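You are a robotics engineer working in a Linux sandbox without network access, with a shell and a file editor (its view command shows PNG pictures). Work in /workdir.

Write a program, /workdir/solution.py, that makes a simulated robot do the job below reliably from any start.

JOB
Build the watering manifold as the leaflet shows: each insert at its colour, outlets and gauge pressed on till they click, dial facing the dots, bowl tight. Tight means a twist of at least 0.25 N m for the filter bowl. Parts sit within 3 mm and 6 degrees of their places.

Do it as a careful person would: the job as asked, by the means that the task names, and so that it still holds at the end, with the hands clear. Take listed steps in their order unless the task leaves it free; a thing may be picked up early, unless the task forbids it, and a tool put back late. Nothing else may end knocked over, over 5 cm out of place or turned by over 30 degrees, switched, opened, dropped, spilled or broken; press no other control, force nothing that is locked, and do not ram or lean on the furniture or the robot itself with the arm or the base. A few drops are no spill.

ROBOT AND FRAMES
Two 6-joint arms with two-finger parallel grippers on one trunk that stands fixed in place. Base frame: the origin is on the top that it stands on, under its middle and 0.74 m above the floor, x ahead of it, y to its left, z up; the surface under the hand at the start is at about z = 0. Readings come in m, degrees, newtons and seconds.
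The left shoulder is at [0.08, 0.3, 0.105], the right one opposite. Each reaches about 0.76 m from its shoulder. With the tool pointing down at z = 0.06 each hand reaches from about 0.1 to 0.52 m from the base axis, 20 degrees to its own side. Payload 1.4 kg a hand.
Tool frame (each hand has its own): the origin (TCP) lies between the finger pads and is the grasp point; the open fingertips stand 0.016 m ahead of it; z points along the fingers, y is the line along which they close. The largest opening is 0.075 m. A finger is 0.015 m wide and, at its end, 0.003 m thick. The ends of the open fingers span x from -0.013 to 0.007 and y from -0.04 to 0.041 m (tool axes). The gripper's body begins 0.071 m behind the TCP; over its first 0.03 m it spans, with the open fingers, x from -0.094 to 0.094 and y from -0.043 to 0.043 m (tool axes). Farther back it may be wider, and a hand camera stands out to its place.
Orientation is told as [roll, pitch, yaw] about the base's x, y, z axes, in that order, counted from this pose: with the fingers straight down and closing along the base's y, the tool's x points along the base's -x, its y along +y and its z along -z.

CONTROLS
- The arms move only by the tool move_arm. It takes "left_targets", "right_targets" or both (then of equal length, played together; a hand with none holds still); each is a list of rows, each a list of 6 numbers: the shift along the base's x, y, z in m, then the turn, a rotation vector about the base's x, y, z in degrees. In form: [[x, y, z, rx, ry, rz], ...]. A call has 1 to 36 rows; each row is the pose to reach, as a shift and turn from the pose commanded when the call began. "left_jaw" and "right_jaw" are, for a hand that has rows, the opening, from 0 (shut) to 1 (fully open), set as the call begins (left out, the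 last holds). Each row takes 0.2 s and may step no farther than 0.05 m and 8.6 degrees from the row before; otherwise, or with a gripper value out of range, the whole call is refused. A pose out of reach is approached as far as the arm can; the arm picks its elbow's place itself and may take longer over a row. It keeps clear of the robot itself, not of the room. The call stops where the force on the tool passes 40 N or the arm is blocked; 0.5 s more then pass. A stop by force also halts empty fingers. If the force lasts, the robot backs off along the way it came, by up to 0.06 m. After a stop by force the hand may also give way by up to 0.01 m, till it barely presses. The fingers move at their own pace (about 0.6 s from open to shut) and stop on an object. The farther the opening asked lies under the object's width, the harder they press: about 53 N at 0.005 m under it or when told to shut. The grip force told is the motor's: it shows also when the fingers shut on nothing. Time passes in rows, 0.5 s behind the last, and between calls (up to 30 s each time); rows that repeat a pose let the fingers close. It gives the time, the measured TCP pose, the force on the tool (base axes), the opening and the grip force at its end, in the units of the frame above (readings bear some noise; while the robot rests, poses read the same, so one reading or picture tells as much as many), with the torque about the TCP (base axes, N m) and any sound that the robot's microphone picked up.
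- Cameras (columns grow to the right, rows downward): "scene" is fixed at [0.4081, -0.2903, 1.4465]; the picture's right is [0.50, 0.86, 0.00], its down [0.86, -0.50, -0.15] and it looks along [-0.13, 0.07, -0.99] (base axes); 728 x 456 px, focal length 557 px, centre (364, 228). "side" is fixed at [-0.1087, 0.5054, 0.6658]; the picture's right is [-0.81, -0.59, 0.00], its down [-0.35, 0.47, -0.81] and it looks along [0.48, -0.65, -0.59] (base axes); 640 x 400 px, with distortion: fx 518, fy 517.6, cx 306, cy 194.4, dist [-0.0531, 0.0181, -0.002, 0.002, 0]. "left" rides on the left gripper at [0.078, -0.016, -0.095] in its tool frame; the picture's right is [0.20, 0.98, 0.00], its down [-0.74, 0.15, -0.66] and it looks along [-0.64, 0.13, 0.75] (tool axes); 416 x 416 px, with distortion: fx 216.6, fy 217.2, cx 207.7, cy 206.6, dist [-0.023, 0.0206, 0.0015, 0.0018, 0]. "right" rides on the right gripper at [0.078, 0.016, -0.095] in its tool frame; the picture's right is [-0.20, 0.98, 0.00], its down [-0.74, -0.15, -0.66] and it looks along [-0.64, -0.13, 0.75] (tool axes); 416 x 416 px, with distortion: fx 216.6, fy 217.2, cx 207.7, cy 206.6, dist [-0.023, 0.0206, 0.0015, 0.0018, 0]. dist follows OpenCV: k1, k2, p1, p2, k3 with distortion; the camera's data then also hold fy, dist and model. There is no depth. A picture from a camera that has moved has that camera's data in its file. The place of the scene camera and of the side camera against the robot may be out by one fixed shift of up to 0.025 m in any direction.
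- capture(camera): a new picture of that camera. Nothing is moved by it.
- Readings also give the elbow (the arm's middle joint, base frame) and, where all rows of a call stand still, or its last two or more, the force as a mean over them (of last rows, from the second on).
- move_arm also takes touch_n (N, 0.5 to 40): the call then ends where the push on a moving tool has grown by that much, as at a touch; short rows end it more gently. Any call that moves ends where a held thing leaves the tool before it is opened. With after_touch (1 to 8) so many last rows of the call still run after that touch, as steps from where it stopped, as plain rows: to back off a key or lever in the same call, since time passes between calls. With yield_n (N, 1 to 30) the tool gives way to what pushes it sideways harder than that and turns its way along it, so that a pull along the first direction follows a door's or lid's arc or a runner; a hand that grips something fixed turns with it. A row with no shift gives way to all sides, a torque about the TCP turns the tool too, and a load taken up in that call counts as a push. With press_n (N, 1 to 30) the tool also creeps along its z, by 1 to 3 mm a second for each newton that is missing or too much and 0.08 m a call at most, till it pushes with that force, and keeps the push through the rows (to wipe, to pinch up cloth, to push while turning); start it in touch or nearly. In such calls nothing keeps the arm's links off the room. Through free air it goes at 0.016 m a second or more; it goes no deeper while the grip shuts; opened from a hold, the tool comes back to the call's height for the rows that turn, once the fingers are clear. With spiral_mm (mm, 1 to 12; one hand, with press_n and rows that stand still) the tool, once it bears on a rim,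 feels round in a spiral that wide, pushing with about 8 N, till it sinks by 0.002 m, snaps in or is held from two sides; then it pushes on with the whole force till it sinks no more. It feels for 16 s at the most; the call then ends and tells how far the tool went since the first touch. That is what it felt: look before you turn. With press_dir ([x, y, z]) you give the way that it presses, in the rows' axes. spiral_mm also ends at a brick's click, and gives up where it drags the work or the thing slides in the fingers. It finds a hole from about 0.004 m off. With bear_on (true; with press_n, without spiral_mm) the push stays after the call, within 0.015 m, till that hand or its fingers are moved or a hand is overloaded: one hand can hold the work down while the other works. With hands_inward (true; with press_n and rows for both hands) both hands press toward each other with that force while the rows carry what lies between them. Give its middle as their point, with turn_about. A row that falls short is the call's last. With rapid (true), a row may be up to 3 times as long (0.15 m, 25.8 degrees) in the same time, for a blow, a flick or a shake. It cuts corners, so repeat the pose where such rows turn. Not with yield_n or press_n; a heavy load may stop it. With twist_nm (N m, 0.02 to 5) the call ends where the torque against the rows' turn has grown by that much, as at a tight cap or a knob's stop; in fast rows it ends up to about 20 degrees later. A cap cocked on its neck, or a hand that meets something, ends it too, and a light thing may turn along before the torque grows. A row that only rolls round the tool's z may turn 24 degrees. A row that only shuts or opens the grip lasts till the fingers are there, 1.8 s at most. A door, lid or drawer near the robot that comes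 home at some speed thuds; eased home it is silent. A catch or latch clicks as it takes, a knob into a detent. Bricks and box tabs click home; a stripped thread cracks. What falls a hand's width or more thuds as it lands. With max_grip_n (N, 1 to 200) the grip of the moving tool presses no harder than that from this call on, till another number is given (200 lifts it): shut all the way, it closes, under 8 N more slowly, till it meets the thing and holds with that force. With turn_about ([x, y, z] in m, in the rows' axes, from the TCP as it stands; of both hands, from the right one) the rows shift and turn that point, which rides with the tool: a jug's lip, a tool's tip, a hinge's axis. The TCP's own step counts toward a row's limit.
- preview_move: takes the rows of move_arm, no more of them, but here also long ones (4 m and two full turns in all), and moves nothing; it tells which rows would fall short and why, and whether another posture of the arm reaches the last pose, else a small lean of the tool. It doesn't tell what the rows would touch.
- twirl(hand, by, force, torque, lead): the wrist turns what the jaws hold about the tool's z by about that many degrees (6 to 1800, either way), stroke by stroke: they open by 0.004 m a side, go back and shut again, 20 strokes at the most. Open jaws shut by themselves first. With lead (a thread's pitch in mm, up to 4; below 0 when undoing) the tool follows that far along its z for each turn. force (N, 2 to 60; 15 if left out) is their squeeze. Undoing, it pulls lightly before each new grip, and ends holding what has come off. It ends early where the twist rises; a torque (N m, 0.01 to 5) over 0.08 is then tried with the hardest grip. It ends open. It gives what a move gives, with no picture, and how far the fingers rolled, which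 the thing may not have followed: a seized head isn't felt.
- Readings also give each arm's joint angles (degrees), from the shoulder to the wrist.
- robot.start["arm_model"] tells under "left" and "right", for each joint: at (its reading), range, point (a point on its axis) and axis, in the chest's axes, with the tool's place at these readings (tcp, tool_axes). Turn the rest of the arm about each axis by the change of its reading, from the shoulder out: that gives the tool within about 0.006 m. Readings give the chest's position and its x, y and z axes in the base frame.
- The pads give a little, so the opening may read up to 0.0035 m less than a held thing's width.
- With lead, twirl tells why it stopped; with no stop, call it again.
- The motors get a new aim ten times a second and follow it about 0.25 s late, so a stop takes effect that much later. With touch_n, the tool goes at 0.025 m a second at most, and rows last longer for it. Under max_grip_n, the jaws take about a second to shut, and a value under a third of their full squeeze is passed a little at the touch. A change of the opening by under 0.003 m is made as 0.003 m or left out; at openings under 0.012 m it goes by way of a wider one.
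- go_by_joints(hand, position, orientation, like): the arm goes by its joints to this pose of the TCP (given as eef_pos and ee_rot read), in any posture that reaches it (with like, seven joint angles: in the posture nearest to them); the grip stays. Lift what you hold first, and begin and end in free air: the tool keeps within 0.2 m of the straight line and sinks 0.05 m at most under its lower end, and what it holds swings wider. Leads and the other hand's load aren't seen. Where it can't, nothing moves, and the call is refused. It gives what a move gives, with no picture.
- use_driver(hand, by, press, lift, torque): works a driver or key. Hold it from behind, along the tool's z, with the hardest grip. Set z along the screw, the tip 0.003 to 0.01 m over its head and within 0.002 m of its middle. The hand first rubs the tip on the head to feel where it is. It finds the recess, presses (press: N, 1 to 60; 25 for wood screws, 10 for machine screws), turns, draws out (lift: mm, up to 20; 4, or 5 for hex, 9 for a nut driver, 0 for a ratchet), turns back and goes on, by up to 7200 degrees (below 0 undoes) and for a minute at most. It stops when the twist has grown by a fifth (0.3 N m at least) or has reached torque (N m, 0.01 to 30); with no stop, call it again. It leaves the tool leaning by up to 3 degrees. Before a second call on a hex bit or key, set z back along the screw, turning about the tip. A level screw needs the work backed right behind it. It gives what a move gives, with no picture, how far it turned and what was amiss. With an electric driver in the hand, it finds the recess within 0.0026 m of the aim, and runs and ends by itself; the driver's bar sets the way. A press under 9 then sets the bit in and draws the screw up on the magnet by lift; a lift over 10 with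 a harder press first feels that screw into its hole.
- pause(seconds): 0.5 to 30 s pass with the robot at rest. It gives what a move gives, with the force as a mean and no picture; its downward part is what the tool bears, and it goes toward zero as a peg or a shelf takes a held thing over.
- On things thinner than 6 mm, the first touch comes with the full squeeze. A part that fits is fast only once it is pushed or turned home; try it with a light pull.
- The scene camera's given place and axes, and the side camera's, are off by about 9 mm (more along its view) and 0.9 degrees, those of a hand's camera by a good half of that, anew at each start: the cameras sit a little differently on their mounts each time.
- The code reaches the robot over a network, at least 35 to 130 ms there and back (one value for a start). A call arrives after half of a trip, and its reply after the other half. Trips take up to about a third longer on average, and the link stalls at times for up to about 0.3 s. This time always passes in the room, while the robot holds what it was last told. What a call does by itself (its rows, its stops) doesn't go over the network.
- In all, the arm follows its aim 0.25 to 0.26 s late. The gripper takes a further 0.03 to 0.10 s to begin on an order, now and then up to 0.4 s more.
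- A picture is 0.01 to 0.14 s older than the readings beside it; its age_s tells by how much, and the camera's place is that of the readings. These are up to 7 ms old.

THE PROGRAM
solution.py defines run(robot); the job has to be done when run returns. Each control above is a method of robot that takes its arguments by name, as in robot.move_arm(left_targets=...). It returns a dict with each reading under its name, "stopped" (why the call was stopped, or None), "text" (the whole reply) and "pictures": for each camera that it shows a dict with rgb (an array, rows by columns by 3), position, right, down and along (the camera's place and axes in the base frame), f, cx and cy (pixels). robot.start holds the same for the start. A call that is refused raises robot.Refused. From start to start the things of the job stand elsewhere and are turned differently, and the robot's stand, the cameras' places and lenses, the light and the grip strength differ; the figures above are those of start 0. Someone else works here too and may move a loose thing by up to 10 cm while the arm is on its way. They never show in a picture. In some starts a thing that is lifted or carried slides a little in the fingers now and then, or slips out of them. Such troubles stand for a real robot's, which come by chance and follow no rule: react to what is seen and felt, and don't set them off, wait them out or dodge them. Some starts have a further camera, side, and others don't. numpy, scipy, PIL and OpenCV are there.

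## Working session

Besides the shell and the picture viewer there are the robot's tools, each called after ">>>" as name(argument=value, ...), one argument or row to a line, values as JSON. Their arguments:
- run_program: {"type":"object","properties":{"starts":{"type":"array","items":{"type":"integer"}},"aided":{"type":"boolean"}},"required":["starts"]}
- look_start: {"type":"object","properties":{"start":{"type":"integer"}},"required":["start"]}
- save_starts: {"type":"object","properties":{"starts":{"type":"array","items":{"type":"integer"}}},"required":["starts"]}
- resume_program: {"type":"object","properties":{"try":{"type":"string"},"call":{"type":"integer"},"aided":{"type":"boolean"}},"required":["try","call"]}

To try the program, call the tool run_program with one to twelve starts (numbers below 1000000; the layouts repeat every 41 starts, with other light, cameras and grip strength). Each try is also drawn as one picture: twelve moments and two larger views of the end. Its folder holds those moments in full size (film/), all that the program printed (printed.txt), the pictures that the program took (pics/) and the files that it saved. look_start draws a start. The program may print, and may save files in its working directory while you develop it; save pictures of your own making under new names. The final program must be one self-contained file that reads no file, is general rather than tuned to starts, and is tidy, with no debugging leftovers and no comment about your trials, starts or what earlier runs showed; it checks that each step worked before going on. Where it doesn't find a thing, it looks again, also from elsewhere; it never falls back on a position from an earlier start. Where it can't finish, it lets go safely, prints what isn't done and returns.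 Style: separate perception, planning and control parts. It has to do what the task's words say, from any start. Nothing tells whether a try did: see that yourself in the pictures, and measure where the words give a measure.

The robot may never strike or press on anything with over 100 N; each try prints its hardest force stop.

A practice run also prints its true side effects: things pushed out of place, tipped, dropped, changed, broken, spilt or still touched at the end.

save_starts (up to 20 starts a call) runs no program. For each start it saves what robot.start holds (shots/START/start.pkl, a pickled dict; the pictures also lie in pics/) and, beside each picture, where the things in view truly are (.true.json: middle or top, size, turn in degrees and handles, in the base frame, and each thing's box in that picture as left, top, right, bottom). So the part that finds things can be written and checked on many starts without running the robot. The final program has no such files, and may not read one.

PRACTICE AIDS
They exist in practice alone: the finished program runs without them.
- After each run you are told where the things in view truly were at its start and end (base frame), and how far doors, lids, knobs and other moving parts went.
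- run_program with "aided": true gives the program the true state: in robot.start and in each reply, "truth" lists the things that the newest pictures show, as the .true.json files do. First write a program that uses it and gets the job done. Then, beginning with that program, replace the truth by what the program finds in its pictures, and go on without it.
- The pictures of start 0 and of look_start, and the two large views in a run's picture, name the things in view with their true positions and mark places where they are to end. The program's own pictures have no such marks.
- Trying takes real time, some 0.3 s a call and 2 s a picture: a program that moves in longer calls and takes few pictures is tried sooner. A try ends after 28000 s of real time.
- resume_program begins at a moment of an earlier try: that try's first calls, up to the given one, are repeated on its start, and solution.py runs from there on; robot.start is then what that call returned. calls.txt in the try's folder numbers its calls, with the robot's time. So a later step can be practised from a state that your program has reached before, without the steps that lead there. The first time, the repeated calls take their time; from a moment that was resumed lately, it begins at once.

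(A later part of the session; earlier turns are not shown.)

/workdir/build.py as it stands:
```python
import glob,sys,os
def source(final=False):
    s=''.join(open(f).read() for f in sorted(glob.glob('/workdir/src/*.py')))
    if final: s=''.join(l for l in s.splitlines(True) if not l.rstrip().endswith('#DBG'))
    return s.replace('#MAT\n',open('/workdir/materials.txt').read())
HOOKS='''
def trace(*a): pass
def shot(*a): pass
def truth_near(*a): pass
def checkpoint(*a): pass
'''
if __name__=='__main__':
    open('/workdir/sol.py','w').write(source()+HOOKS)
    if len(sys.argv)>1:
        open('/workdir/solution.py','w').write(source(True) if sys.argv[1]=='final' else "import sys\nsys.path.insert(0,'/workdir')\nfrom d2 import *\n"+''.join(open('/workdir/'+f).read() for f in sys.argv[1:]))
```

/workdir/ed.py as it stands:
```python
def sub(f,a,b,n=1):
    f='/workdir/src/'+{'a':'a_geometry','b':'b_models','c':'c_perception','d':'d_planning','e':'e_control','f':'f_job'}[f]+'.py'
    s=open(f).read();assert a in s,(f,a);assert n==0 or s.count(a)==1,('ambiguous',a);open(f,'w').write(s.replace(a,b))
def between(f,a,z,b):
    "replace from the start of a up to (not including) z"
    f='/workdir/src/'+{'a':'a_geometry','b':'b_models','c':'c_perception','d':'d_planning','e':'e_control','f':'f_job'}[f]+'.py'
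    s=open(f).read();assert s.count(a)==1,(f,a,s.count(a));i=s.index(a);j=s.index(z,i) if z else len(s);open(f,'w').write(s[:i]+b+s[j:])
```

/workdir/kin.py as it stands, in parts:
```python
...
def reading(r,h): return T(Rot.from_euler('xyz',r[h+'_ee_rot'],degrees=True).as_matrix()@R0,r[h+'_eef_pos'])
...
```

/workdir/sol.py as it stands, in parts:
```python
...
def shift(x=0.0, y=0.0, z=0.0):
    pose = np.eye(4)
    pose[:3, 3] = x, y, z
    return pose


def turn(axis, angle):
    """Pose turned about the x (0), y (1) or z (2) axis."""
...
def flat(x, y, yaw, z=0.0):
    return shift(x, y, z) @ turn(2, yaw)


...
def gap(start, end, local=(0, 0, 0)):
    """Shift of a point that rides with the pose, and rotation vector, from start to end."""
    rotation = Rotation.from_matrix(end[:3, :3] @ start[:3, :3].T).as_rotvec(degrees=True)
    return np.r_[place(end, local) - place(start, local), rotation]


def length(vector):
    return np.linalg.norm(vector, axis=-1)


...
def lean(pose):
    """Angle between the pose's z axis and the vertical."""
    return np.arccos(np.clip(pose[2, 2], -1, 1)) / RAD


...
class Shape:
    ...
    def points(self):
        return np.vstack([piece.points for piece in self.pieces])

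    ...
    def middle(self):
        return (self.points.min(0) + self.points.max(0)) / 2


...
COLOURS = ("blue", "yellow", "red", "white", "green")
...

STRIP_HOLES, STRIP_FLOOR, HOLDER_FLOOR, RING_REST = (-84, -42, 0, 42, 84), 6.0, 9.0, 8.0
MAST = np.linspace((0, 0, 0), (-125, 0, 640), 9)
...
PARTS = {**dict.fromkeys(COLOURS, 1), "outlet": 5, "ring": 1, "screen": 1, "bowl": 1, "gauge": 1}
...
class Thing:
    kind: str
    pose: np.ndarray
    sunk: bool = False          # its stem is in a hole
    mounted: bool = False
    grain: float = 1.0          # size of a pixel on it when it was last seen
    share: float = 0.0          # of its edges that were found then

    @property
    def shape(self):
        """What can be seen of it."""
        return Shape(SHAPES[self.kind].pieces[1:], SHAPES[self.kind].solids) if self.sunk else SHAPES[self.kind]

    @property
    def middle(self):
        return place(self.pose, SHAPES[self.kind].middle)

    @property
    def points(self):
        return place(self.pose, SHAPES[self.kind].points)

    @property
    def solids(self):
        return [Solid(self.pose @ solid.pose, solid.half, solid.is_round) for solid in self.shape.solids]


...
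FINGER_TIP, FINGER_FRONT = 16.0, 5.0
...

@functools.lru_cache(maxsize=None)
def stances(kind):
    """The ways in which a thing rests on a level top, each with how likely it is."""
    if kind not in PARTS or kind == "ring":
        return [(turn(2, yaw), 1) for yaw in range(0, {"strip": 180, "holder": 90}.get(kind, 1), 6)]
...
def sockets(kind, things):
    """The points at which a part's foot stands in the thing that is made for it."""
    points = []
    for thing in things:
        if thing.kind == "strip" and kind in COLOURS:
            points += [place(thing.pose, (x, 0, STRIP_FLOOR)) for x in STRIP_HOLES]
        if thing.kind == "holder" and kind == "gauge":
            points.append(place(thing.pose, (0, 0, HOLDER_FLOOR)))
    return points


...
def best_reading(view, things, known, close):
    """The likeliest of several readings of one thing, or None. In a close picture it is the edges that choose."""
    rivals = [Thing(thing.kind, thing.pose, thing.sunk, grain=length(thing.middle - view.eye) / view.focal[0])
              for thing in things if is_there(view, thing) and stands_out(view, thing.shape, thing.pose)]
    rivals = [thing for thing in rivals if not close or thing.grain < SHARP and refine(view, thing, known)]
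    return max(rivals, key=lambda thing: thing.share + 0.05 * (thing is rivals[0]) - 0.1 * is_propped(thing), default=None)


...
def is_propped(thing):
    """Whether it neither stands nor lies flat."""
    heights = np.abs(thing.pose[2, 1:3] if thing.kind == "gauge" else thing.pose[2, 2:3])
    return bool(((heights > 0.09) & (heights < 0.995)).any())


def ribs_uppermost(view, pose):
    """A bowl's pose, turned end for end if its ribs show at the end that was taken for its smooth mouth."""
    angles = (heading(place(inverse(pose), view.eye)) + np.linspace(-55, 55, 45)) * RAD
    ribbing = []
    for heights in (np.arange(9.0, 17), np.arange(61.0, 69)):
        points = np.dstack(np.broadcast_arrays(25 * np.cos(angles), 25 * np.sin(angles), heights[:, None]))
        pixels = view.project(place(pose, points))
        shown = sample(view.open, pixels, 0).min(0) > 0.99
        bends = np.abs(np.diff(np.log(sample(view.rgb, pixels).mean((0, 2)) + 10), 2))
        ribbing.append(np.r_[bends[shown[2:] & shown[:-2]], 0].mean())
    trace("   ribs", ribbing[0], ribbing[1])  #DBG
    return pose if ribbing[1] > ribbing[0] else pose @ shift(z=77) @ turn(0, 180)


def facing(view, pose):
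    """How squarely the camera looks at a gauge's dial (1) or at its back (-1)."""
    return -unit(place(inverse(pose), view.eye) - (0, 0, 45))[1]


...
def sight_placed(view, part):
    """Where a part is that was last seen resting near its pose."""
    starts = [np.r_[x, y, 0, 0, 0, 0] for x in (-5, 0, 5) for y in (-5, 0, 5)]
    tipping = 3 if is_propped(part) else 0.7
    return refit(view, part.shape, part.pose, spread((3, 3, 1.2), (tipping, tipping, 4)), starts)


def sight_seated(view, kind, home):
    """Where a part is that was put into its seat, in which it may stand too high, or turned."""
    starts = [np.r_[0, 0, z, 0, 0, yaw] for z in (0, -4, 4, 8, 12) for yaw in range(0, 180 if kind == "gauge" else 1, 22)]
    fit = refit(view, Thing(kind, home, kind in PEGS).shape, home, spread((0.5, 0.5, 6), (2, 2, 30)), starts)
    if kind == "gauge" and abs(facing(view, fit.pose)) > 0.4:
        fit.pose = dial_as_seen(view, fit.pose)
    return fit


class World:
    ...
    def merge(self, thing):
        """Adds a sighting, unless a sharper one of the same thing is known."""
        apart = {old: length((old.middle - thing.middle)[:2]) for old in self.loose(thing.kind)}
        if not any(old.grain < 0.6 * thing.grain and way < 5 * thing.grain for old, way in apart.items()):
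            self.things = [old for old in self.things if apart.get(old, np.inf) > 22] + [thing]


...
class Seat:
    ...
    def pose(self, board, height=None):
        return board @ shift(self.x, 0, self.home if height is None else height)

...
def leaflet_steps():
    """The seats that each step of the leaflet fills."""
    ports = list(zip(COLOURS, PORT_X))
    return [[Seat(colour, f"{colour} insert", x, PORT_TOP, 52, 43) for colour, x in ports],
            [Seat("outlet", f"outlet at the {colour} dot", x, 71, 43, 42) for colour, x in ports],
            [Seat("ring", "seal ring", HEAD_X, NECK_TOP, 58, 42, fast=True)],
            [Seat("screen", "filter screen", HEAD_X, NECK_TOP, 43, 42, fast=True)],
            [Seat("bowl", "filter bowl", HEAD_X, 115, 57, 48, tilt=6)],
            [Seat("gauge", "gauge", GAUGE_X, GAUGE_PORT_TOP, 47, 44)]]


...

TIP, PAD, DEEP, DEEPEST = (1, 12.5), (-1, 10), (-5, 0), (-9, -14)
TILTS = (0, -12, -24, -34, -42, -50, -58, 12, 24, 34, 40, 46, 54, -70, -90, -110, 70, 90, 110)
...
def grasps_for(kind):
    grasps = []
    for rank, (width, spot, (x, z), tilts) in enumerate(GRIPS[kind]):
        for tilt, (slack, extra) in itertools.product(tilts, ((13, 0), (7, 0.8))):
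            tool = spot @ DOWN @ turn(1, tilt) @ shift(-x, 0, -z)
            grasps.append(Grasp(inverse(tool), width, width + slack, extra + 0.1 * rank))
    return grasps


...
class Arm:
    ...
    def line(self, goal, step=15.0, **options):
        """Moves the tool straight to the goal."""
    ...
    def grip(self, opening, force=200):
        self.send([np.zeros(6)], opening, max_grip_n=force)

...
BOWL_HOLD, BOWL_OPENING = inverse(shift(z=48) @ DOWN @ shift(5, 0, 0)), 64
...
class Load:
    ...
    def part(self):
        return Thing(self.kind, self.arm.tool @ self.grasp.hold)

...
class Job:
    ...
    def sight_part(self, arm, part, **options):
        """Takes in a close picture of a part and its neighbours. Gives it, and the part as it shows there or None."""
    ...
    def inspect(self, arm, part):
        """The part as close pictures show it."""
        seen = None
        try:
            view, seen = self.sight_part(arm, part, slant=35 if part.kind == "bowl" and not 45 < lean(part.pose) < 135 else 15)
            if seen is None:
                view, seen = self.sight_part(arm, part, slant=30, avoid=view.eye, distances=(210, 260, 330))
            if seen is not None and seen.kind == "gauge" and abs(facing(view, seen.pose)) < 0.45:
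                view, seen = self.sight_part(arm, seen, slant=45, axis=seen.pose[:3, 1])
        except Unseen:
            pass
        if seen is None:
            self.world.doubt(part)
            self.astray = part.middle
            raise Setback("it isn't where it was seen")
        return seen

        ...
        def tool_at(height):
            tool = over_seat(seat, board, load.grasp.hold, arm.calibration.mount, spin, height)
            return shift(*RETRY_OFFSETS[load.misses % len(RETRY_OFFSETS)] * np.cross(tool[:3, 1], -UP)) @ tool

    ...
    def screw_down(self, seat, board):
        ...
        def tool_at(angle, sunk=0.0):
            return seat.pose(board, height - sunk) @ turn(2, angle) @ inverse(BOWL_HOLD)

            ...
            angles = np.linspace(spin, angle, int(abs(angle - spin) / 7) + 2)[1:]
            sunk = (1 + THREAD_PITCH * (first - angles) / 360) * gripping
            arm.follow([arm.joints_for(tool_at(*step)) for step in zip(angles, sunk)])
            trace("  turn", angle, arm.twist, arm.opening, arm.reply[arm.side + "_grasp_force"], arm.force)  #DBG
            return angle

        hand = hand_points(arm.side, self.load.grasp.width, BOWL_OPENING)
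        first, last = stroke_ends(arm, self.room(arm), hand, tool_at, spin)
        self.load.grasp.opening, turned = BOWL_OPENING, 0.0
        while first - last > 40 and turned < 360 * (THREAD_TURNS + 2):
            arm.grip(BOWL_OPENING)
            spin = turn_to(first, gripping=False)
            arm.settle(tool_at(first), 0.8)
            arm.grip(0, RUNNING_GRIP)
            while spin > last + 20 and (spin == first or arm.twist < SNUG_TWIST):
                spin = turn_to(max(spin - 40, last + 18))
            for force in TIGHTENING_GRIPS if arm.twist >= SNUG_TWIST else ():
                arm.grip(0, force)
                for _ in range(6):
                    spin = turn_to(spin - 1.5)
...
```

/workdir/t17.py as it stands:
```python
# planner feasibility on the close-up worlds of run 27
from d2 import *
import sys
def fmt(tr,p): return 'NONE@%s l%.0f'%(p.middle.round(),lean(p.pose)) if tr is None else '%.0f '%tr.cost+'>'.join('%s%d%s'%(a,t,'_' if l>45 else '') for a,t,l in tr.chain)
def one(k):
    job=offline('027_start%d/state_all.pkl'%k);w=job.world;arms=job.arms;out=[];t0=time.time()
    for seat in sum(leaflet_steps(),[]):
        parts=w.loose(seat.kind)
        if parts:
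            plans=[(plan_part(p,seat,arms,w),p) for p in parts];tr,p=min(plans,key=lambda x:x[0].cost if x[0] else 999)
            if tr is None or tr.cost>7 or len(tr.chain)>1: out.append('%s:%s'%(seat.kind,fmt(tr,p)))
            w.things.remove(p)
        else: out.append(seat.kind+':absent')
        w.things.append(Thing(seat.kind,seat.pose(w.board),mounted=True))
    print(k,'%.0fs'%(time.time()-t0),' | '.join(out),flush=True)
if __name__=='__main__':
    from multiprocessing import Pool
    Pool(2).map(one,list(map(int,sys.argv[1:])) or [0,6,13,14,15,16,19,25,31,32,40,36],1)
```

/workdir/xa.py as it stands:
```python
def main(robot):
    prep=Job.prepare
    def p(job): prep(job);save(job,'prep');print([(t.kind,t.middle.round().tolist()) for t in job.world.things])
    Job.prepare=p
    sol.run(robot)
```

```bash
cd /workdir && cat ed.py && python3 - <<'EOF'
from ed import *
between('d','TIP, PAD, DEEP, DEEPEST','\n\n@functools.lru_cache(maxsize=None)\ndef grasps_for','''TIP, PAD, HALFWAY, DEEP, DEEPEST = (1, 12.5), (-1, 10), (-1, 4), (-5, 0), (-9, -14)
ACROSS = (-70, -90, -110, 70, 90, 110)
TILTS = (0, -12, -24, -34, -42, -50, -58, 12, 24, 34, 40, 46, 54, *ACROSS, -122, -132, -141, 124)


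def by_the_ends(tall, pad):
    return [(tall, shift(z=tall / 2) @ turn(0, way), pad, (0, 5, 10), 2) for way in (90, -90)]


# For each part: the width that is gripped, where on the part that is, which spot of the pads goes there,
# the hand's tilts, and a cost. The ring is soft, so it is taken by its wall. The costly grips get parts out
# of corners and from afar.
GRIPS = {
    **dict.fromkeys(COLOURS, [(17, shift(z=z), pad, TILTS, cost) for z, pad, cost in ((20, PAD, 0), (21, TIP, 0.1), (24, TIP, 0.2))]
                    + by_the_ends(28, PAD)),
    "outlet": [(30, shift(z=z), pad, TILTS, cost)
               for z, pad, cost in ((26, PAD, 0), (30, PAD, 0.1), (22, DEEP, 0.2), (28, TIP, 0.3))]
              + [(30, shift(z=12), TIP, (-90, -110, -132, -141), 1)] + by_the_ends(54, HALFWAY),
    "ring": [(8.5, shift(0, y, 3), (0, FINGER_TIP), [0], 0) for y in (-23.7, 23.7)],
    "screen": [(24, shift(z=z), PAD, TILTS, cost) for z, cost in ((56, 0), (42, 0.1))],
    "bowl": [(49, shift(z=z), pad, TILTS, cost) for z, pad, cost in ((52, PAD, 0), (50, DEEP, 0.1), (45, DEEPEST, 0.2))]
            + [(49, shift(z=z), TIP, TILTS[13:], 1) for z in (28, 56)],
    "gauge": [(20, flat(0, 0, spin, 45), PAD, TILTS, 0) for spin in (0, 180)]
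             + [(44, flat(0, 0, spin, 45), pad, TILTS, cost) for spin in (90, -90) for pad, cost in ((PAD, 0.3), (TIP, 0.4))]
             + [(44, shift(z=45) @ turn(1, skew) @ turn(2, spin), TIP, ACROSS, 1)
                for skew in (-50, -25, 25, 50) for spin in (90, -90)]
             + [(14, flat(0, 0, spin, 16), TIP, (90, 110), 1.5) for spin in (90, -90)],
}
''')
sub('d','for rank, (width, spot, (x, z), tilts) in enumerate(GRIPS[kind]):','for width, spot, (x, z), tilts, cost in GRIPS[kind]:')
sub('d','extra + 0.1 * rank','cost + extra')
sub('d','57, 48, tilt=6)','57, 48, tilt=26)')
# perception
sub('b','''    share: float = 0.0          # of its edges that were found then
''','''    share: float = 0.0          # of its edges that were found then
    rivals: tuple = ()          # all readings that the picture allowed then
''')
sub('b','STRIP_HOLES, STRIP_FLOOR, HOLDER_FLOOR, RING_REST = (-84, -42, 0, 42, 84), 6.0, 9.0, 8.0','STRIP_FLOOR, HOLDER_FLOOR, RING_REST = 6.0, 9.0, 8.0')
sub('c','for x in STRIP_HOLES]','for x in range(-96, 97, 3)]')
sub('c','''    return max(rivals, key=lambda thing: thing.share + 0.05 * (thing is rivals[0]) - 0.1 * is_propped(thing), default=None)
''','''    for thing in rivals:
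        thing.rivals = rivals
    return max(rivals, key=lambda thing: thing.share + 0.05 * (thing is rivals[0]) - oddness(thing), default=None)
''')
sub('c','''def ribs_uppermost(view, pose):''','''def oddness(thing):
    """A cost for resting in a way that is rare: leaning, upside down, or on top of something."""
    if thing.kind not in PARTS:
        return 0.0
    return 0.1 * is_propped(thing) + 0.1 * (thing.kind in COLOURS) * ((lean(thing.pose) > 135) + (thing.middle[2] > 24))


def ribs_uppermost(view, pose):''')
sub('c','''def sight_seated(view, kind, home):''','''def cross_check(view, thing):
    """Gives a thing that one of its readings which a picture from another side bears out best."""
    def merit(reading):
        fit = sight_placed(view, reading)
        apart = length(gap(reading.pose, fit.pose, reading.shape.middle)[:3])
        trace("   cross", reading.middle, lean(reading.pose).round(), reading.sunk, reading.share, fit.share, apart)  #DBG
        return reading.share + fit.share - apart / 12 - oddness(reading)

    best = max(thing.rivals, key=merit)
    thing.pose, thing.sunk = best.pose, best.sunk


def sight_seated(view, kind, home):''')
sub('c','''            self.things = [old for old in self.things if apart.get(old, np.inf) > 22] + [thing]''','''            same = max(22, np.ptp(thing.shape.points[:, 0]) / 3)
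            self.things = [old for old in self.things if apart.get(old, np.inf) > same] + [thing]''')
between('f','        seen = None\n        try:\n            view, seen = self.sight_part','        if seen is None:\n            self.world.doubt','''        seen = None
        with contextlib.suppress(Unseen):
            is_upright_bowl = part.kind == "bowl" and not 45 < lean(part.pose) < 135
            view, seen = self.sight_part(arm, part, slant=35 if is_upright_bowl else 15)
            if seen is None:
                view, seen = self.sight_part(arm, part, slant=30, avoid=view.eye, distances=(210, 260, 330))
            if seen is not None and seen.kind in COLOURS:
                seen = self.sight_part(arm, seen, slant=35, avoid=view.eye)[1] or seen
                cross_check(view, seen)
            if seen is not None and seen.kind == "gauge" and abs(facing(view, seen.pose)) < 0.45:
                seen = self.sight_part(arm, seen, slant=45, axis=seen.pose[:3, 1])[1]
''')
sub('f','''        self.load.grasp.opening, turned = BOWL_OPENING, 0.0
''','''        self.load.grasp.opening, turned = BOWL_OPENING, 0.0
        arm.grip(BOWL_OPENING)
        arm.line(tool_at(spin))
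''')
EOF
python3 build.py && time python3 t17.py 0 13 14 19 16 25 31 32
```

```text
def sub(f,a,b,n=1):
    f='/workdir/src/'+{'a':'a_geometry','b':'b_models','c':'c_perception','d':'d_planning','e':'e_control','f':'f_job'}[f]+'.py'
    s=open(f).read();assert a in s,(f,a);assert n==0 or s.count(a)==1,('ambiguous',a);open(f,'w').write(s.replace(a,b))
def between(f,a,z,b):
    "replace from the start of a up to (not including) z"
    f='/workdir/src/'+{'a':'a_geometry','b':'b_models','c':'c_perception','d':'d_planning','e':'e_control','f':'f_job'}[f]+'.py'
    s=open(f).read();assert s.count(a)==1,(f,a,s.count(a));i=s.index(a);j=s.index(z,i) if z else len(s);open(f,'w').write(s[:i]+b+s[j:])
0 36s outlet:10 r-90_>r-58 | outlet:8 r-122_>r46 | bowl:7 r54>r-24 | gauge:absent
13 70s blue:13 r0_>r40 | yellow:14 r5_>r40 | outlet:7 r40 | outlet:10 r70_>r40 | outlet:9 r90_>r40 | outlet:8 r90_>r40 | bowl:8 r54>r-12 | gauge:12 r-110_>r-58
14 35s outlet:10 l46 | outlet:11 r-122_>r46 | outlet:11 l-132_>r46 | outlet:NONE@[741.  -5.  15.] l90 | bowl:10 l-58>r-12 | gauge:12 l46>r-12
19 33s outlet:8 r46 | outlet:10 r-141_>r-58 | outlet:absent | bowl:6 r54>r-12 | gauge:13 r70_>r-58>r-24
16 46s blue:11 r90_>r46 | yellow:NONE@[ 395. -369.    8.] l90 | outlet:9 r-110_>r40 | outlet:9 r-132_>r54 | bowl:11 l40>r-12 | gauge:13 r70_>r-58>r-24
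25 42s outlet:10 r-90_>r-58 | outlet:9 r-90_>r40 | outlet:9 r-110_>r40 | outlet:8 r-122_>r46 | bowl:10 r-132_>r-58>r-12 | gauge:13 r-110_>r-58>r-24
31 39s green:NONE@[ 396. -202.   14.] l180 | bowl:12 r124_>r-50>r-12 | gauge:14 r-110_>r-58>r-24
32 48s outlet:10 r54_>r40 | outlet:10 r-110_>r-58 | outlet:9 r90_>r40 | outlet:8 r-90_>r40 | bowl:8 r54>r-12 | gauge:14 r124_>r-58>r-24
real	3m13.553s
user	5m45.263s
sys	0m1.561s
```

```bash
cd /workdir && python3 build.py x0.py xa.py
```

```text
(no output)
```

>>> run_program(
  starts=[0,2,13,16,19,25,31,36,1,8,14,23],
  aided=true,
)

```text
start 0: the program ran to its end; ended at 2834 s after 1699 calls; force stops 0; side effects: none; picture: runs/028_start0/film.png
truly, at the start (base frame, m): blue flow insert middle [0.432, -0.365, 0.02], turned -90.0 degrees; yellow flow insert middle [0.518, -0.254, 0.014], turned 13.0 degrees; red flow insert middle [0.453, -0.489, 0.014], turned 77.0 degrees; white flow insert middle [0.432, -0.323, 0.02], turned -90.0 degrees; green flow insert middle [0.403, -0.165, 0.014], turned 73.0 degrees; filter screen middle [0.502, -0.349, 0.035], turned 130.0 degrees; seal ring middle [0.202, 0.08, 0.011], turned -89.0 degrees; barbed outlet middle [0.233, -0.508, 0.015], turned -166.0 degrees; barbed outlet middle [0.224, -0.609, 0.015], turned 95.0 degrees; barbed outlet middle [0.359, -0.513, 0.027], turned -76.0 degrees; barbed outlet middle [0.307, -0.606, 0.015], turned -39.0 degrees; barbed outlet middle [0.566, -0.497, 0.015], turned 163.0 degrees; filter bowl middle [0.499, -0.01, 0.025], turned -72.0 degrees; pressure gauge middle [0.577, -0.207, 0.017], turned 86.0 degrees; tool case middle [0.47, 0.32, 0.058], turned 179.0 degrees; insert strip middle [0.432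, -0.323, 0.009], turned -90.0 degrees
truly, at the end (base frame, m): blue flow insert middle [0.342, -0.175, 0.058], turned 4.0 degrees; yellow flow insert middle [0.342, -0.225, 0.058], turned 15.0 degrees; red flow insert middle [0.342, -0.275, 0.058], turned 111.0 degrees; white flow insert middle [0.342, -0.325, 0.058], turned -141.0 degrees; green flow insert middle [0.342, -0.375, 0.058], turned 45.0 degrees; filter screen middle [0.342, -0.055, 0.077], turned -178.0 degrees; seal ring middle [0.341, -0.055, 0.045], turned -74.0 degrees; barbed outlet middle [0.342, -0.225, 0.069], turned -119.0 degrees; barbed outlet middle [0.342, -0.325, 0.069], turned -111.0 degrees; barbed outlet middle [0.342, -0.175, 0.069], turned -10.0 degrees; barbed outlet middle [0.342, -0.275, 0.069], turned -90.0 degrees; barbed outlet middle [0.342, -0.375, 0.069], turned -130.0 degrees; filter bowl middle [0.342, -0.055, 0.087], turned 135.0 degrees; pressure gauge middle [0.577, -0.207, 0.017], turned 86.0 degrees; tool case middle [0.47, 0.32, 0.058], turned 179.0 degrees; ring rest middle [0.201, 0.08, 0.006], turned -89.0 degrees

start 2: the program ran to its end; ended at 1389 s after 1001 calls; force stops 0; side effects: none; picture: runs/028_start2/film.png
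truly, at the start (base frame, m): blue flow insert middle [0.532, -0.516, 0.014], turned 53.0 degrees; yellow flow insert middle [0.503, -0.275, 0.014], turned 163.0 degrees; red flow insert middle [0.431, -0.588, 0.014], turned 25.0 degrees; white flow insert middle [0.393, -0.546, 0.014], turned 28.0 degrees; green flow insert middle [0.508, -0.435, 0.014], turned -160.0 degrees; filter screen middle [0.2, -0.161, 0.035], turned 29.0 degrees; seal ring middle [0.462, -0.001, 0.011], turned -99.0 degrees; barbed outlet middle [0.248, -0.516, 0.027], turned -75.0 degrees; barbed outlet middle [0.241, -0.62, 0.015], turned -56.0 degrees; barbed outlet middle [0.347, -0.539, 0.016], turned -84.0 degrees; barbed outlet middle [0.407, -0.648, 0.015], turned 45.0 degrees; barbed outlet middle [0.54, -0.576, 0.015], turned -98.0 degrees; filter bowl middle [0.435, -0.091, 0.025], turned 150.0 degrees; pressure gauge middle [0.406, -0.264, 0.01], turned 21.0 degrees; tool case middle [0.47, 0.22, 0.058], turned 179.0 degrees; insert strip middle [0.44, -0.44, 0.009], turned -90.0 degrees
truly, at the end (base frame, m): blue flow insert middle [0.342, -0.275, 0.058], turned 74.0 degrees; yellow flow insert middle [0.342, -0.325, 0.058], turned 168.0 degrees; red flow insert middle [0.341, -0.375, 0.059], turned -103.0 degrees; white flow insert middle [0.342, -0.425, 0.058], turned 36.0 degrees; green flow insert middle [0.342, -0.475, 0.058], turned -174.0 degrees; filter screen middle [0.342, -0.155, 0.077], turned 14.0 degrees; seal ring middle [0.342, -0.155, 0.045], turned 139.0 degrees; barbed outlet middle [0.342, -0.275, 0.069], turned -18.0 degrees; barbed outlet middle [0.342, -0.375, 0.069], turned -150.0 degrees; barbed outlet middle [0.342, -0.475, 0.069], turned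 -99.0 degrees; barbed outlet middle [0.342, -0.325, 0.069], turned -135.0 degrees; barbed outlet middle [0.342, -0.425, 0.069], turned -134.0 degrees; filter bowl middle [0.342, -0.155, 0.087], turned -75.0 degrees; pressure gauge middle [0.342, -0.22, 0.079], turned -90.0 degrees; tool case middle [0.47, 0.22, 0.058], turned 179.0 degrees; insert strip middle [0.44, -0.44, 0.009], turned -90.0 degrees

start 13: the program ran to its end; ended at 1599 s after 1121 calls; force stops 0; side effects: none; picture: runs/028_start13/film.png
truly, at the start (base frame, m): blue flow insert middle [0.402, -0.372, 0.008], turned -170.0 degrees; yellow flow insert middle [0.398, -0.139, 0.008], turned -175.0 degrees; red flow insert middle [0.44, -0.424, 0.02], turned -90.0 degrees; white flow insert middle [0.503, -0.258, 0.014], turned 0.0 degrees; green flow insert middle [0.44, -0.298, 0.02], turned -90.0 degrees; filter screen middle [0.526, -0.298, 0.035], turned 23.0 degrees; seal ring middle [0.243, 0.075, 0.011], turned -106.0 degrees; barbed outlet middle [0.16, -0.382, 0.015], turned -139.0 degrees; barbed outlet middle [0.245, -0.507, 0.015], turned -45.0 degrees; barbed outlet middle [0.326, -0.453, 0.015], turned -153.0 degrees; barbed outlet middle [0.533, -0.571, 0.015], turned -76.0 degrees; barbed outlet middle [0.373, -0.53, 0.015], turned -36.0 degrees; filter bowl middle [0.5, 0.029, 0.025], turned 129.0 degrees; pressure gauge middle [0.397, -0.186, 0.019], turned -148.0 degrees; tool case middle [0.47, 0.32, 0.058], turned 179.0 degrees; coiled garden hose middle [0.46, -0.72, 0.032], turned -90.0 degrees
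truly, at the end (base frame, m): blue flow insert middle [0.342, -0.175, 0.058], turned -116.0 degrees; yellow flow insert middle [0.342, -0.225, 0.058], turned 27.0 degrees; red flow insert middle [0.342, -0.275, 0.058], turned -79.0 degrees; white flow insert middle [0.342, -0.325, 0.058], turned -96.0 degrees; green flow insert middle [0.342, -0.375, 0.058], turned -164.0 degrees; filter screen middle [0.342, -0.055, 0.077], turned 59.0 degrees; seal ring middle [0.341, -0.056, 0.045], turned -135.0 degrees; barbed outlet middle [0.342, -0.375, 0.069], turned -135.0 degrees; barbed outlet middle [0.342, -0.275, 0.069], turned -106.0 degrees; barbed outlet middle [0.342, -0.325, 0.069], turned -115.0 degrees; barbed outlet middle [0.342, -0.175, 0.069], turned 150.0 degrees; barbed outlet middle [0.342, -0.225, 0.069], turned -102.0 degrees; filter bowl middle [0.342, -0.055, 0.087], turned 169.0 degrees; pressure gauge middle [0.342, -0.12, 0.079], turned -90.0 degrees; tool case middle [0.47, 0.32, 0.058], turned 179.0 degrees; ring rest middle [0.243, 0.075, 0.006], turned -106.0 degrees

start 16: the program ran to its end; ended at 1519 s after 1046 calls; force stops 0; side effects: none; picture: runs/028_start16/film.png
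truly, at the start (base frame, m): blue flow insert middle [0.409, -0.468, 0.008], turned 177.0 degrees; yellow flow insert middle [0.4, -0.373, 0.014], turned -129.0 degrees; red flow insert middle [0.445, -0.517, 0.02], turned -95.0 degrees; white flow insert middle [0.569, -0.327, 0.014], turned -42.0 degrees; green flow insert middle [0.456, -0.392, 0.02], turned -95.0 degrees; filter screen middle [0.396, -0.066, 0.035], turned 143.0 degrees; seal ring middle [0.371, 0.029, 0.011], turned -74.0 degrees; barbed outlet middle [0.286, -0.57, 0.027], turned -78.0 degrees; barbed outlet middle [0.314, -0.73, 0.015], turned 172.0 degrees; barbed outlet middle [0.263, -0.514, 0.027], turned -108.0 degrees; barbed outlet middle [0.405, -0.661, 0.015], turned -37.0 degrees; barbed outlet middle [0.613, -0.532, 0.015], turned 150.0 degrees; filter bowl middle [0.526, -0.121, 0.025], turned 75.0 degrees; pressure gauge middle [0.533, -0.251, 0.01], turned -45.0 degrees; tool case middle [0.47, 0.22, 0.058], turned 179.0 degrees; insert strip middle [0.453, -0.433, 0.009], turned -95.0 degrees
truly, at the end (base frame, m): blue flow insert middle [0.342, -0.275, 0.058], turned -174.0 degrees; yellow flow insert middle [0.342, -0.325, 0.058], turned -127.0 degrees; red flow insert middle [0.342, -0.375, 0.058], turned -82.0 degrees; white flow insert middle [0.342, -0.425, 0.058], turned -59.0 degrees; green flow insert middle [0.342, -0.475, 0.058], turned -114.0 degrees; filter screen middle [0.342, -0.155, 0.077], turned 129.0 degrees; seal ring middle [0.341, -0.155, 0.045], turned -163.0 degrees; barbed outlet middle [0.342, -0.275, 0.069], turned -27.0 degrees; barbed outlet middle [0.342, -0.425, 0.069], turned -141.0 degrees; barbed outlet middle [0.342, -0.325, 0.069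], turned -144.0 degrees; barbed outlet middle [0.342, -0.375, 0.069], turned -147.0 degrees; barbed outlet middle [0.342, -0.475, 0.069], turned -147.0 degrees; filter bowl middle [0.342, -0.155, 0.087], turned 173.0 degrees; pressure gauge middle [0.342, -0.22, 0.079], turned -90.0 degrees; tool case middle [0.47, 0.22, 0.058], turned 179.0 degrees; insert strip middle [0.453, -0.433, 0.009], turned -95.0 degrees

start 19: the program ran to its end; ended at 1136 s after 784 calls; force stops 0; side effects: drip gauge is still touched; picture: runs/028_start19/film.png
truly, at the start (base frame, m): blue flow insert middle [0.525, -0.445, 0.014], turned 25.0 degrees; yellow flow insert middle [0.44, -0.356, 0.02], turned -90.0 degrees; red flow insert middle [0.393, -0.501, 0.014], turned -3.0 degrees; white flow insert middle [0.417, -0.289, 0.014], turned 129.0 degrees; green flow insert middle [0.397, -0.382, 0.014], turned 54.0 degrees; filter screen middle [0.122, -0.193, 0.035], turned 44.0 degrees; seal ring middle [0.357, -0.023, 0.011], turned -105.0 degrees; barbed outlet middle [0.203, -0.579, 0.015], turned 55.0 degrees; barbed outlet middle [0.38, -0.643, 0.015], turned -129.0 degrees; barbed outlet middle [0.359, -0.556, 0.015], turned -124.0 degrees; barbed outlet middle [0.47, -0.584, 0.015], turned -6.0 degrees; barbed outlet middle [0.674, -0.53, 0.015], turned 156.0 degrees; filter bowl middle [0.45, -0.029, 0.025], turned -169.0 degrees; pressure gauge middle [0.515, -0.27, 0.01], turned -26.0 degrees; tool case middle [0.47, 0.22, 0.058], turned 179.0 degrees; insert strip middle [0.44, -0.44, 0.009], turned -90.0 degrees
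truly, at the end (base frame, m): blue flow insert middle [0.342, -0.275, 0.058], turned 46.0 degrees; yellow flow insert middle [0.342, -0.325, 0.058], turned -78.0 degrees; red flow insert middle [0.342, -0.375, 0.058], turned -18.0 degrees; white flow insert middle [0.342, -0.425, 0.058], turned 110.0 degrees; green flow insert middle [0.342, -0.475, 0.058], turned 31.0 degrees; filter screen middle [0.342, -0.155, 0.077], turned 58.0 degrees; seal ring middle [0.343, -0.155, 0.045], turned -134.0 degrees; barbed outlet middle [0.342, -0.275, 0.069], turned -180.0 degrees; barbed outlet middle [0.342, -0.375, 0.069], turned -151.0 degrees; barbed outlet middle [0.342, -0.475, 0.069], turned -136.0 degrees; barbed outlet middle [0.342, -0.425, 0.069], turned -150.0 degrees; barbed outlet middle [0.342, -0.325, 0.069], turned -134.0 degrees; filter bowl middle [0.342, -0.155, 0.087], turned -75.0 degrees; pressure gauge middle [0.151, -0.447, 0.233], turned -142.0 degrees; tool case middle [0.47, 0.22, 0.058], turned 179.0 degrees; insert strip middle [0.441, -0.44, 0.009], turned -90.0 degrees

start 25: the program ran to its end; ended at 1321 s after 935 calls; force stops 0; side effects: drip gauge is still touched; picture: runs/028_start25/film.png
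truly, at the start (base frame, m): blue flow insert middle [0.44, -0.482, 0.02], turned -90.0 degrees; yellow flow insert middle [0.529, -0.219, 0.014], turned 101.0 degrees; red flow insert middle [0.532, -0.546, 0.014], turned 134.0 degrees; white flow insert middle [0.44, -0.44, 0.02], turned -90.0 degrees; green flow insert middle [0.44, -0.398, 0.02], turned -90.0 degrees; filter screen middle [0.504, -0.444, 0.035], turned -130.0 degrees; seal ring middle [0.336, 0.01, 0.011], turned -69.0 degrees; barbed outlet middle [0.281, -0.582, 0.015], turned 140.0 degrees; barbed outlet middle [0.211, -0.545, 0.027], turned -66.0 degrees; barbed outlet middle [0.371, -0.568, 0.015], turned 117.0 degrees; barbed outlet middle [0.546, -0.63, 0.015], turned 161.0 degrees; barbed outlet middle [0.474, -0.614, 0.015], turned 92.0 degrees; filter bowl middle [0.53, 0.052, 0.025], turned 77.0 degrees; pressure gauge middle [0.515, -0.101, 0.01], turned 39.0 degrees; tool case middle [0.47, 0.22, 0.058], turned 179.0 degrees; insert strip middle [0.44, -0.44, 0.009], turned -90.0 degrees
truly, at the end (base frame, m): blue flow insert middle [0.342, -0.275, 0.058], turned -38.0 degrees; yellow flow insert middle [0.342, -0.325, 0.058], turned 83.0 degrees; red flow insert middle [0.342, -0.375, 0.058], turned 143.0 degrees; white flow insert middle [0.342, -0.425, 0.058], turned -45.0 degrees; green flow insert middle [0.342, -0.475, 0.058], turned -136.0 degrees; filter screen middle [0.342, -0.155, 0.077], turned -84.0 degrees; seal ring middle [0.342, -0.155, 0.045], turned -87.0 degrees; barbed outlet middle [0.342, -0.275, 0.069], turned 146.0 degrees; barbed outlet middle [0.342, -0.475, 0.069], turned -62.0 degrees; barbed outlet middle [0.342, -0.325, 0.069], turned 12.0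 degrees; barbed outlet middle [0.342, -0.425, 0.069], turned -163.0 degrees; barbed outlet middle [0.342, -0.375, 0.069], turned -140.0 degrees; filter bowl middle [0.342, -0.155, 0.087], turned -139.0 degrees; pressure gauge middle [0.16, -0.431, 0.225], turned 37.0 degrees; tool case middle [0.47, 0.22, 0.058], turned 179.0 degrees; insert strip middle [0.441, -0.44, 0.009], turned -90.0 degrees

start 31: the program ran to its end; ended at 1154 s after 871 calls; force stops 0; side effects: none; picture: runs/028_start31/film.png
truly, at the start (base frame, m): blue flow insert middle [0.501, -0.378, 0.014], turned 32.0 degrees; yellow flow insert middle [0.526, -0.222, 0.014], turned -176.0 degrees; red flow insert middle [0.437, -0.5, 0.014], turned 105.0 degrees; white flow insert middle [0.44, -0.34, 0.02], turned -90.0 degrees; green flow insert middle [0.393, -0.205, 0.014], turned 140.0 degrees; filter screen middle [0.232, 0.156, 0.035], turned 51.0 degrees; seal ring middle [0.239, 0.061, 0.011], turned -106.0 degrees; barbed outlet middle [0.257, -0.408, 0.027], turned -51.0 degrees; barbed outlet middle [0.285, -0.582, 0.015], turned 31.0 degrees; barbed outlet middle [0.38, -0.484, 0.015], turned 67.0 degrees; barbed outlet middle [0.415, -0.557, 0.015], turned -37.0 degrees; barbed outlet middle [0.556, -0.476, 0.015], turned 0.0 degrees; filter bowl middle [0.423, 0.131, 0.025], turned 119.0 degrees; pressure gauge middle [0.492, -0.023, 0.01], turned 117.0 degrees; tool case middle [0.47, 0.32, 0.058], turned 179.0 degrees; ring rest middle [0.239, 0.061, 0.006], turned -106.0 degrees
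truly, at the end (base frame, m): blue flow insert middle [0.342, -0.175, 0.058], turned 66.0 degrees; yellow flow insert middle [0.342, -0.225, 0.058], turned -175.0 degrees; red flow insert middle [0.342, -0.275, 0.058], turned 130.0 degrees; white flow insert middle [0.343, -0.325, 0.058], turned -91.0 degrees; green flow insert middle [0.342, -0.375, 0.058], turned 117.0 degrees; filter screen middle [0.342, -0.055, 0.077], turned 25.0 degrees; seal ring middle [0.342, -0.055, 0.045], turned -138.0 degrees; barbed outlet middle [0.342, -0.225, 0.069], turned -93.0 degrees; barbed outlet middle [0.342, -0.175, 0.069], turned 150.0 degrees; barbed outlet middle [0.342, -0.325, 0.069], turned -120.0 degrees; barbed outlet middle [0.342, -0.275, 0.069], turned -88.0 degrees; barbed outlet middle [0.342, -0.375, 0.069], turned -120.0 degrees; filter bowl middle [0.342, -0.055, 0.087], turned -125.0 degrees; pressure gauge middle [0.342, -0.12, 0.079], turned -90.0 degrees; tool case middle [0.47, 0.32, 0.058], turned 179.0 degrees; insert strip middle [0.44, -0.34, 0.009], turned -90.0 degrees

start 36: the program ran to its end; ended at 1015 s after 761 calls; force stops 0; side effects: none; picture: runs/028_start36/film.png
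truly, at the start (base frame, m): blue flow insert middle [0.484, -0.472, 0.014], turned 27.0 degrees; yellow flow insert middle [0.454, -0.311, 0.014], turned 123.0 degrees; red flow insert middle [0.541, -0.544, 0.014], turned -4.0 degrees; white flow insert middle [0.396, -0.468, 0.014], turned -166.0 degrees; green flow insert middle [0.511, -0.311, 0.014], turned 103.0 degrees; filter screen middle [0.522, -0.263, 0.035], turned 66.0 degrees; seal ring middle [0.24, -0.074, 0.011], turned -89.0 degrees; barbed outlet middle [0.206, -0.619, 0.015], turned -148.0 degrees; barbed outlet middle [0.284, -0.613, 0.015], turned -18.0 degrees; barbed outlet middle [0.348, -0.561, 0.015], turned -86.0 degrees; barbed outlet middle [0.427, -0.649, 0.015], turned 123.0 degrees; barbed outlet middle [0.514, -0.601, 0.015], turned 142.0 degrees; filter bowl middle [0.422, -0.065, 0.025], turned -114.0 degrees; pressure gauge middle [0.5, -0.208, 0.01], turned 63.0 degrees; tool case middle [0.47, 0.22, 0.058], turned 179.0 degrees; insert strip middle [0.428, -0.472, 0.009], turned -90.0 degrees
truly, at the end (base frame, m): blue flow insert middle [0.342, -0.275, 0.058], turned 56.0 degrees; yellow flow insert middle [0.342, -0.325, 0.058], turned 145.0 degrees; red flow insert middle [0.342, -0.375, 0.058], turned 5.0 degrees; white flow insert middle [0.342, -0.425, 0.058], turned 86.0 degrees; green flow insert middle [0.342, -0.475, 0.058], turned -176.0 degrees; filter screen middle [0.522, -0.263, 0.035], turned 66.0 degrees; seal ring middle [0.342, -0.155, 0.053], turned -118.0 degrees; barbed outlet middle [0.342, -0.325, 0.069], turned -161.0 degrees; barbed outlet middle [0.342, -0.275, 0.069], turned 136.0 degrees; barbed outlet middle [0.342, -0.375, 0.069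], turned -160.0 degrees; barbed outlet middle [0.342, -0.425, 0.069], turned -160.0 degrees; barbed outlet middle [0.342, -0.475, 0.069], turned -145.0 degrees; filter bowl middle [0.422, -0.065, 0.025], turned -114.0 degrees; pressure gauge middle [0.5, -0.208, 0.01], turned 63.0 degrees; tool case middle [0.47, 0.22, 0.058], turned 179.0 degrees; insert strip middle [0.428, -0.472, 0.009], turned -90.0 degrees

start 1: the program ran to its end; ended at 1328 s after 1048 calls; force stops 0; side effects: none; picture: runs/028_start1/film.png
truly, at the start (base frame, m): blue flow insert middle [0.513, -0.472, 0.014], turned 49.0 degrees; yellow flow insert middle [0.496, -0.32, 0.014], turned -135.0 degrees; red flow insert middle [0.397, -0.519, 0.014], turned -115.0 degrees; white flow insert middle [0.492, -0.372, 0.014], turned 48.0 degrees; green flow insert middle [0.539, -0.399, 0.014], turned 149.0 degrees; filter screen middle [0.44, 0.058, 0.035], turned 151.0 degrees; seal ring middle [0.241, -0.057, 0.011], turned -85.0 degrees; barbed outlet middle [0.318, -0.57, 0.015], turned -53.0 degrees; barbed outlet middle [0.304, -0.639, 0.015], turned 57.0 degrees; barbed outlet middle [0.368, -0.584, 0.027], turned -93.0 degrees; barbed outlet middle [0.483, -0.651, 0.015], turned -102.0 degrees; barbed outlet middle [0.508, -0.546, 0.027], turned -123.0 degrees; filter bowl middle [0.474, 0.002, 0.025], turned 81.0 degrees; pressure gauge middle [0.491, -0.108, 0.01], turned 5.0 degrees; tool case middle [0.47, 0.22, 0.058], turned 179.0 degrees; insert strip middle [0.44, -0.44, 0.009], turned -90.0 degrees
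truly, at the end (base frame, m): blue flow insert middle [0.342, -0.275, 0.058], turned 70.0 degrees; yellow flow insert middle [0.342, -0.325, 0.058], turned -128.0 degrees; red flow insert middle [0.342, -0.375, 0.058], turned -119.0 degrees; white flow insert middle [0.343, -0.425, 0.058], turned 28.0 degrees; green flow insert middle [0.342, -0.475, 0.058], turned 139.0 degrees; filter screen middle [0.342, -0.155, 0.077], turned 133.0 degrees; seal ring middle [0.343, -0.155, 0.045], turned -111.0 degrees; barbed outlet middle [0.342, -0.425, 0.069], turned 105.0 degrees; barbed outlet middle [0.342, -0.475, 0.069], turned -157.0 degrees; barbed outlet middle [0.342, -0.275, 0.069], turned -42.0 degrees; barbed outlet middle [0.342, -0.375, 0.069], turned -150.0 degrees; barbed outlet middle [0.342, -0.325, 0.069], turned -74.0 degrees; filter bowl middle [0.342, -0.155, 0.087], turned 129.0 degrees; pressure gauge middle [0.342, -0.22, 0.079], turned -91.0 degrees; tool case middle [0.47, 0.22, 0.058], turned 179.0 degrees; insert strip middle [0.44, -0.44, 0.009], turned -90.0 degrees

start 8: the program ran to its end; ended at 1361 s after 1015 calls; force stops 0; side effects: none; picture: runs/028_start8/film.png
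truly, at the start (base frame, m): blue flow insert middle [0.506, -0.457, 0.014], turned 30.0 degrees; yellow flow insert middle [0.531, -0.251, 0.014], turned 38.0 degrees; red flow insert middle [0.486, -0.554, 0.014], turned -111.0 degrees; white flow insert middle [0.437, -0.437, 0.02], turned -89.0 degrees; green flow insert middle [0.532, -0.295, 0.014], turned -48.0 degrees; filter screen middle [0.501, -0.366, 0.035], turned 119.0 degrees; seal ring middle [0.426, 0.025, 0.011], turned -91.0 degrees; barbed outlet middle [0.291, -0.555, 0.015], turned -145.0 degrees; barbed outlet middle [0.199, -0.63, 0.015], turned 6.0 degrees; barbed outlet middle [0.281, -0.634, 0.027], turned -107.0 degrees; barbed outlet middle [0.383, -0.651, 0.015], turned 146.0 degrees; barbed outlet middle [0.452, -0.61, 0.027], turned -76.0 degrees; filter bowl middle [0.425, -0.062, 0.025], turned -178.0 degrees; pressure gauge middle [0.393, -0.267, 0.034], turned 43.0 degrees; tool case middle [0.47, 0.22, 0.058], turned 179.0 degrees; ring rest middle [0.426, 0.025, 0.006], turned -91.0 degrees
truly, at the end (base frame, m): blue flow insert middle [0.342, -0.275, 0.058], turned 54.0 degrees; yellow flow insert middle [0.342, -0.325, 0.059], turned -58.0 degrees; red flow insert middle [0.342, -0.375, 0.058], turned -94.0 degrees; white flow insert middle [0.343, -0.425, 0.058], turned -106.0 degrees; green flow insert middle [0.342, -0.475, 0.058], turned -163.0 degrees; filter screen middle [0.342, -0.155, 0.077], turned 158.0 degrees; seal ring middle [0.341, -0.156, 0.045], turned 179.0 degrees; barbed outlet middle [0.342, -0.425, 0.069], turned -132.0 degrees; barbed outlet middle [0.342, -0.325, 0.069], turned -119.0 degrees; barbed outlet middle [0.342, -0.375, 0.069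], turned -122.0 degrees; barbed outlet middle [0.342, -0.475, 0.069], turned -145.0 degrees; barbed outlet middle [0.342, -0.275, 0.069], turned -42.0 degrees; filter bowl middle [0.342, -0.155, 0.087], turned -76.0 degrees; pressure gauge middle [0.342, -0.22, 0.079], turned -89.0 degrees; tool case middle [0.47, 0.22, 0.058], turned 179.0 degrees; insert strip middle [0.437, -0.438, 0.009], turned -89.0 degrees

start 14: the program ran to its end; ended at 968 s after 648 calls; force stops 0; side effects: none; picture: runs/028_start14/film.png
truly, at the start (base frame, m): blue flow insert middle [0.382, 0.254, 0.014], turned -143.0 degrees; yellow flow insert middle [0.297, 0.153, 0.014], turned 105.0 degrees; red flow insert middle [0.579, 0.054, 0.014], turned 66.0 degrees; white flow insert middle [0.458, 0.156, 0.02], turned 1.0 degrees; green flow insert middle [0.416, 0.155, 0.02], turned 1.0 degrees; filter screen middle [0.123, -0.144, 0.035], turned -142.0 degrees; seal ring middle [0.011, 0.122, 0.011], turned 3.0 degrees; barbed outlet middle [0.611, -0.058, 0.015], turned 154.0 degrees; barbed outlet middle [0.726, 0.007, 0.015], turned -100.0 degrees; barbed outlet middle [0.488, -0.036, 0.016], turned -109.0 degrees; barbed outlet middle [0.644, 0.088, 0.015], turned -14.0 degrees; barbed outlet middle [0.627, 0.173, 0.015], turned 130.0 degrees; filter bowl middle [0.144, 0.186, 0.025], turned 33.0 degrees; pressure gauge middle [0.285, 0.214, 0.01], turned -77.0 degrees; leaflet middle [0.401, 0.409, 0.133], turned -1.0 degrees; insert strip middle [0.458, 0.156, 0.009], turned 1.0 degrees
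truly, at the end (base frame, m): blue flow insert middle [0.275, 0.042, 0.058], turned -174.0 degrees; yellow flow insert middle [0.325, 0.042, 0.058], turned 110.0 degrees; red flow insert middle [0.375, 0.042, 0.058], turned 70.0 degrees; white flow insert middle [0.425, 0.042, 0.058], turned 15.0 degrees; green flow insert middle [0.475, 0.042, 0.058], turned 17.0 degrees; filter screen middle [0.123, -0.144, 0.035], turned -142.0 degrees; seal ring middle [0.011, 0.122, 0.011], turned 3.0 degrees; barbed outlet middle [0.375, 0.042, 0.069], turned -69.0 degrees; barbed outlet middle [0.726, 0.007, 0.015], turned -100.0 degrees; barbed outlet middle [0.325, 0.042, 0.069], turned 82.0 degrees; barbed outlet middle [0.275, 0.042, 0.069], turned 77.0 degrees; barbed outlet middle [0.425, 0.042, 0.069], turned -86.0 degrees; filter bowl middle [0.144, 0.186, 0.025], turned 33.0 degrees; pressure gauge middle [0.285, 0.214, 0.01], turned -77.0 degrees; leaflet middle [0.401, 0.409, 0.133], turned -1.0 degrees; ring rest middle [0.011, 0.122, 0.006], turned 3.0 degrees

start 23: the program ran to its end; ended at 1303 s after 929 calls; force stops 0; side effects: none; picture: runs/028_start23/film.png
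truly, at the start (base frame, m): blue flow insert middle [0.537, -0.342, 0.014], turned -46.0 degrees; yellow flow insert middle [0.426, -0.177, 0.008], turned -93.0 degrees; red flow insert middle [0.44, -0.424, 0.02], turned -90.0 degrees; white flow insert middle [0.536, -0.242, 0.014], turned 155.0 degrees; green flow insert middle [0.489, -0.264, 0.014], turned -168.0 degrees; filter screen middle [0.495, -0.207, 0.035], turned 98.0 degrees; seal ring middle [0.322, 0.142, 0.011], turned -121.0 degrees; barbed outlet middle [0.216, -0.362, 0.015], turned -57.0 degrees; barbed outlet middle [0.266, -0.443, 0.015], turned 157.0 degrees; barbed outlet middle [0.347, -0.486, 0.015], turned 131.0 degrees; barbed outlet middle [0.485, -0.522, 0.015], turned 77.0 degrees; barbed outlet middle [0.511, -0.443, 0.015], turned 64.0 degrees; filter bowl middle [0.525, 0.051, 0.025], turned -132.0 degrees; pressure gauge middle [0.406, -0.034, 0.016], turned -63.0 degrees; tool case middle [0.47, 0.32, 0.058], turned 179.0 degrees; ring rest middle [0.322, 0.142, 0.006], turned -121.0 degrees
truly, at the end (base frame, m): blue flow insert middle [0.342, -0.175, 0.058], turned -7.0 degrees; yellow flow insert middle [0.342, -0.224, 0.06], turned -153.0 degrees; red flow insert middle [0.342, -0.275, 0.058], turned -79.0 degrees; green flow insert middle [0.343, -0.375, 0.058], turned -118.0 degrees; filter screen middle [0.342, -0.055, 0.077], turned 120.0 degrees; seal ring middle [0.342, -0.055, 0.045], turned 116.0 degrees; barbed outlet middle [0.342, -0.275, 0.069], turned -99.0 degrees; barbed outlet middle [0.342, -0.375, 0.069], turned -131.0 degrees; barbed outlet middle [0.342, -0.225, 0.069], turned -108.0 degrees; barbed outlet middle [0.342, -0.325, 0.069],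 turned -100.0 degrees; barbed outlet middle [0.342, -0.175, 0.069], turned 151.0 degrees; filter bowl middle [0.342, -0.055, 0.087], turned 147.0 degrees; pressure gauge middle [0.342, -0.12, 0.079], turned -90.0 degrees; tool case middle [0.47, 0.32, 0.058], turned 179.0 degrees; ring rest middle [0.322, 0.142, 0.006], turned -121.0 degrees; insert strip middle [0.44, -0.34, 0.009], turned -90.0 degrees
```

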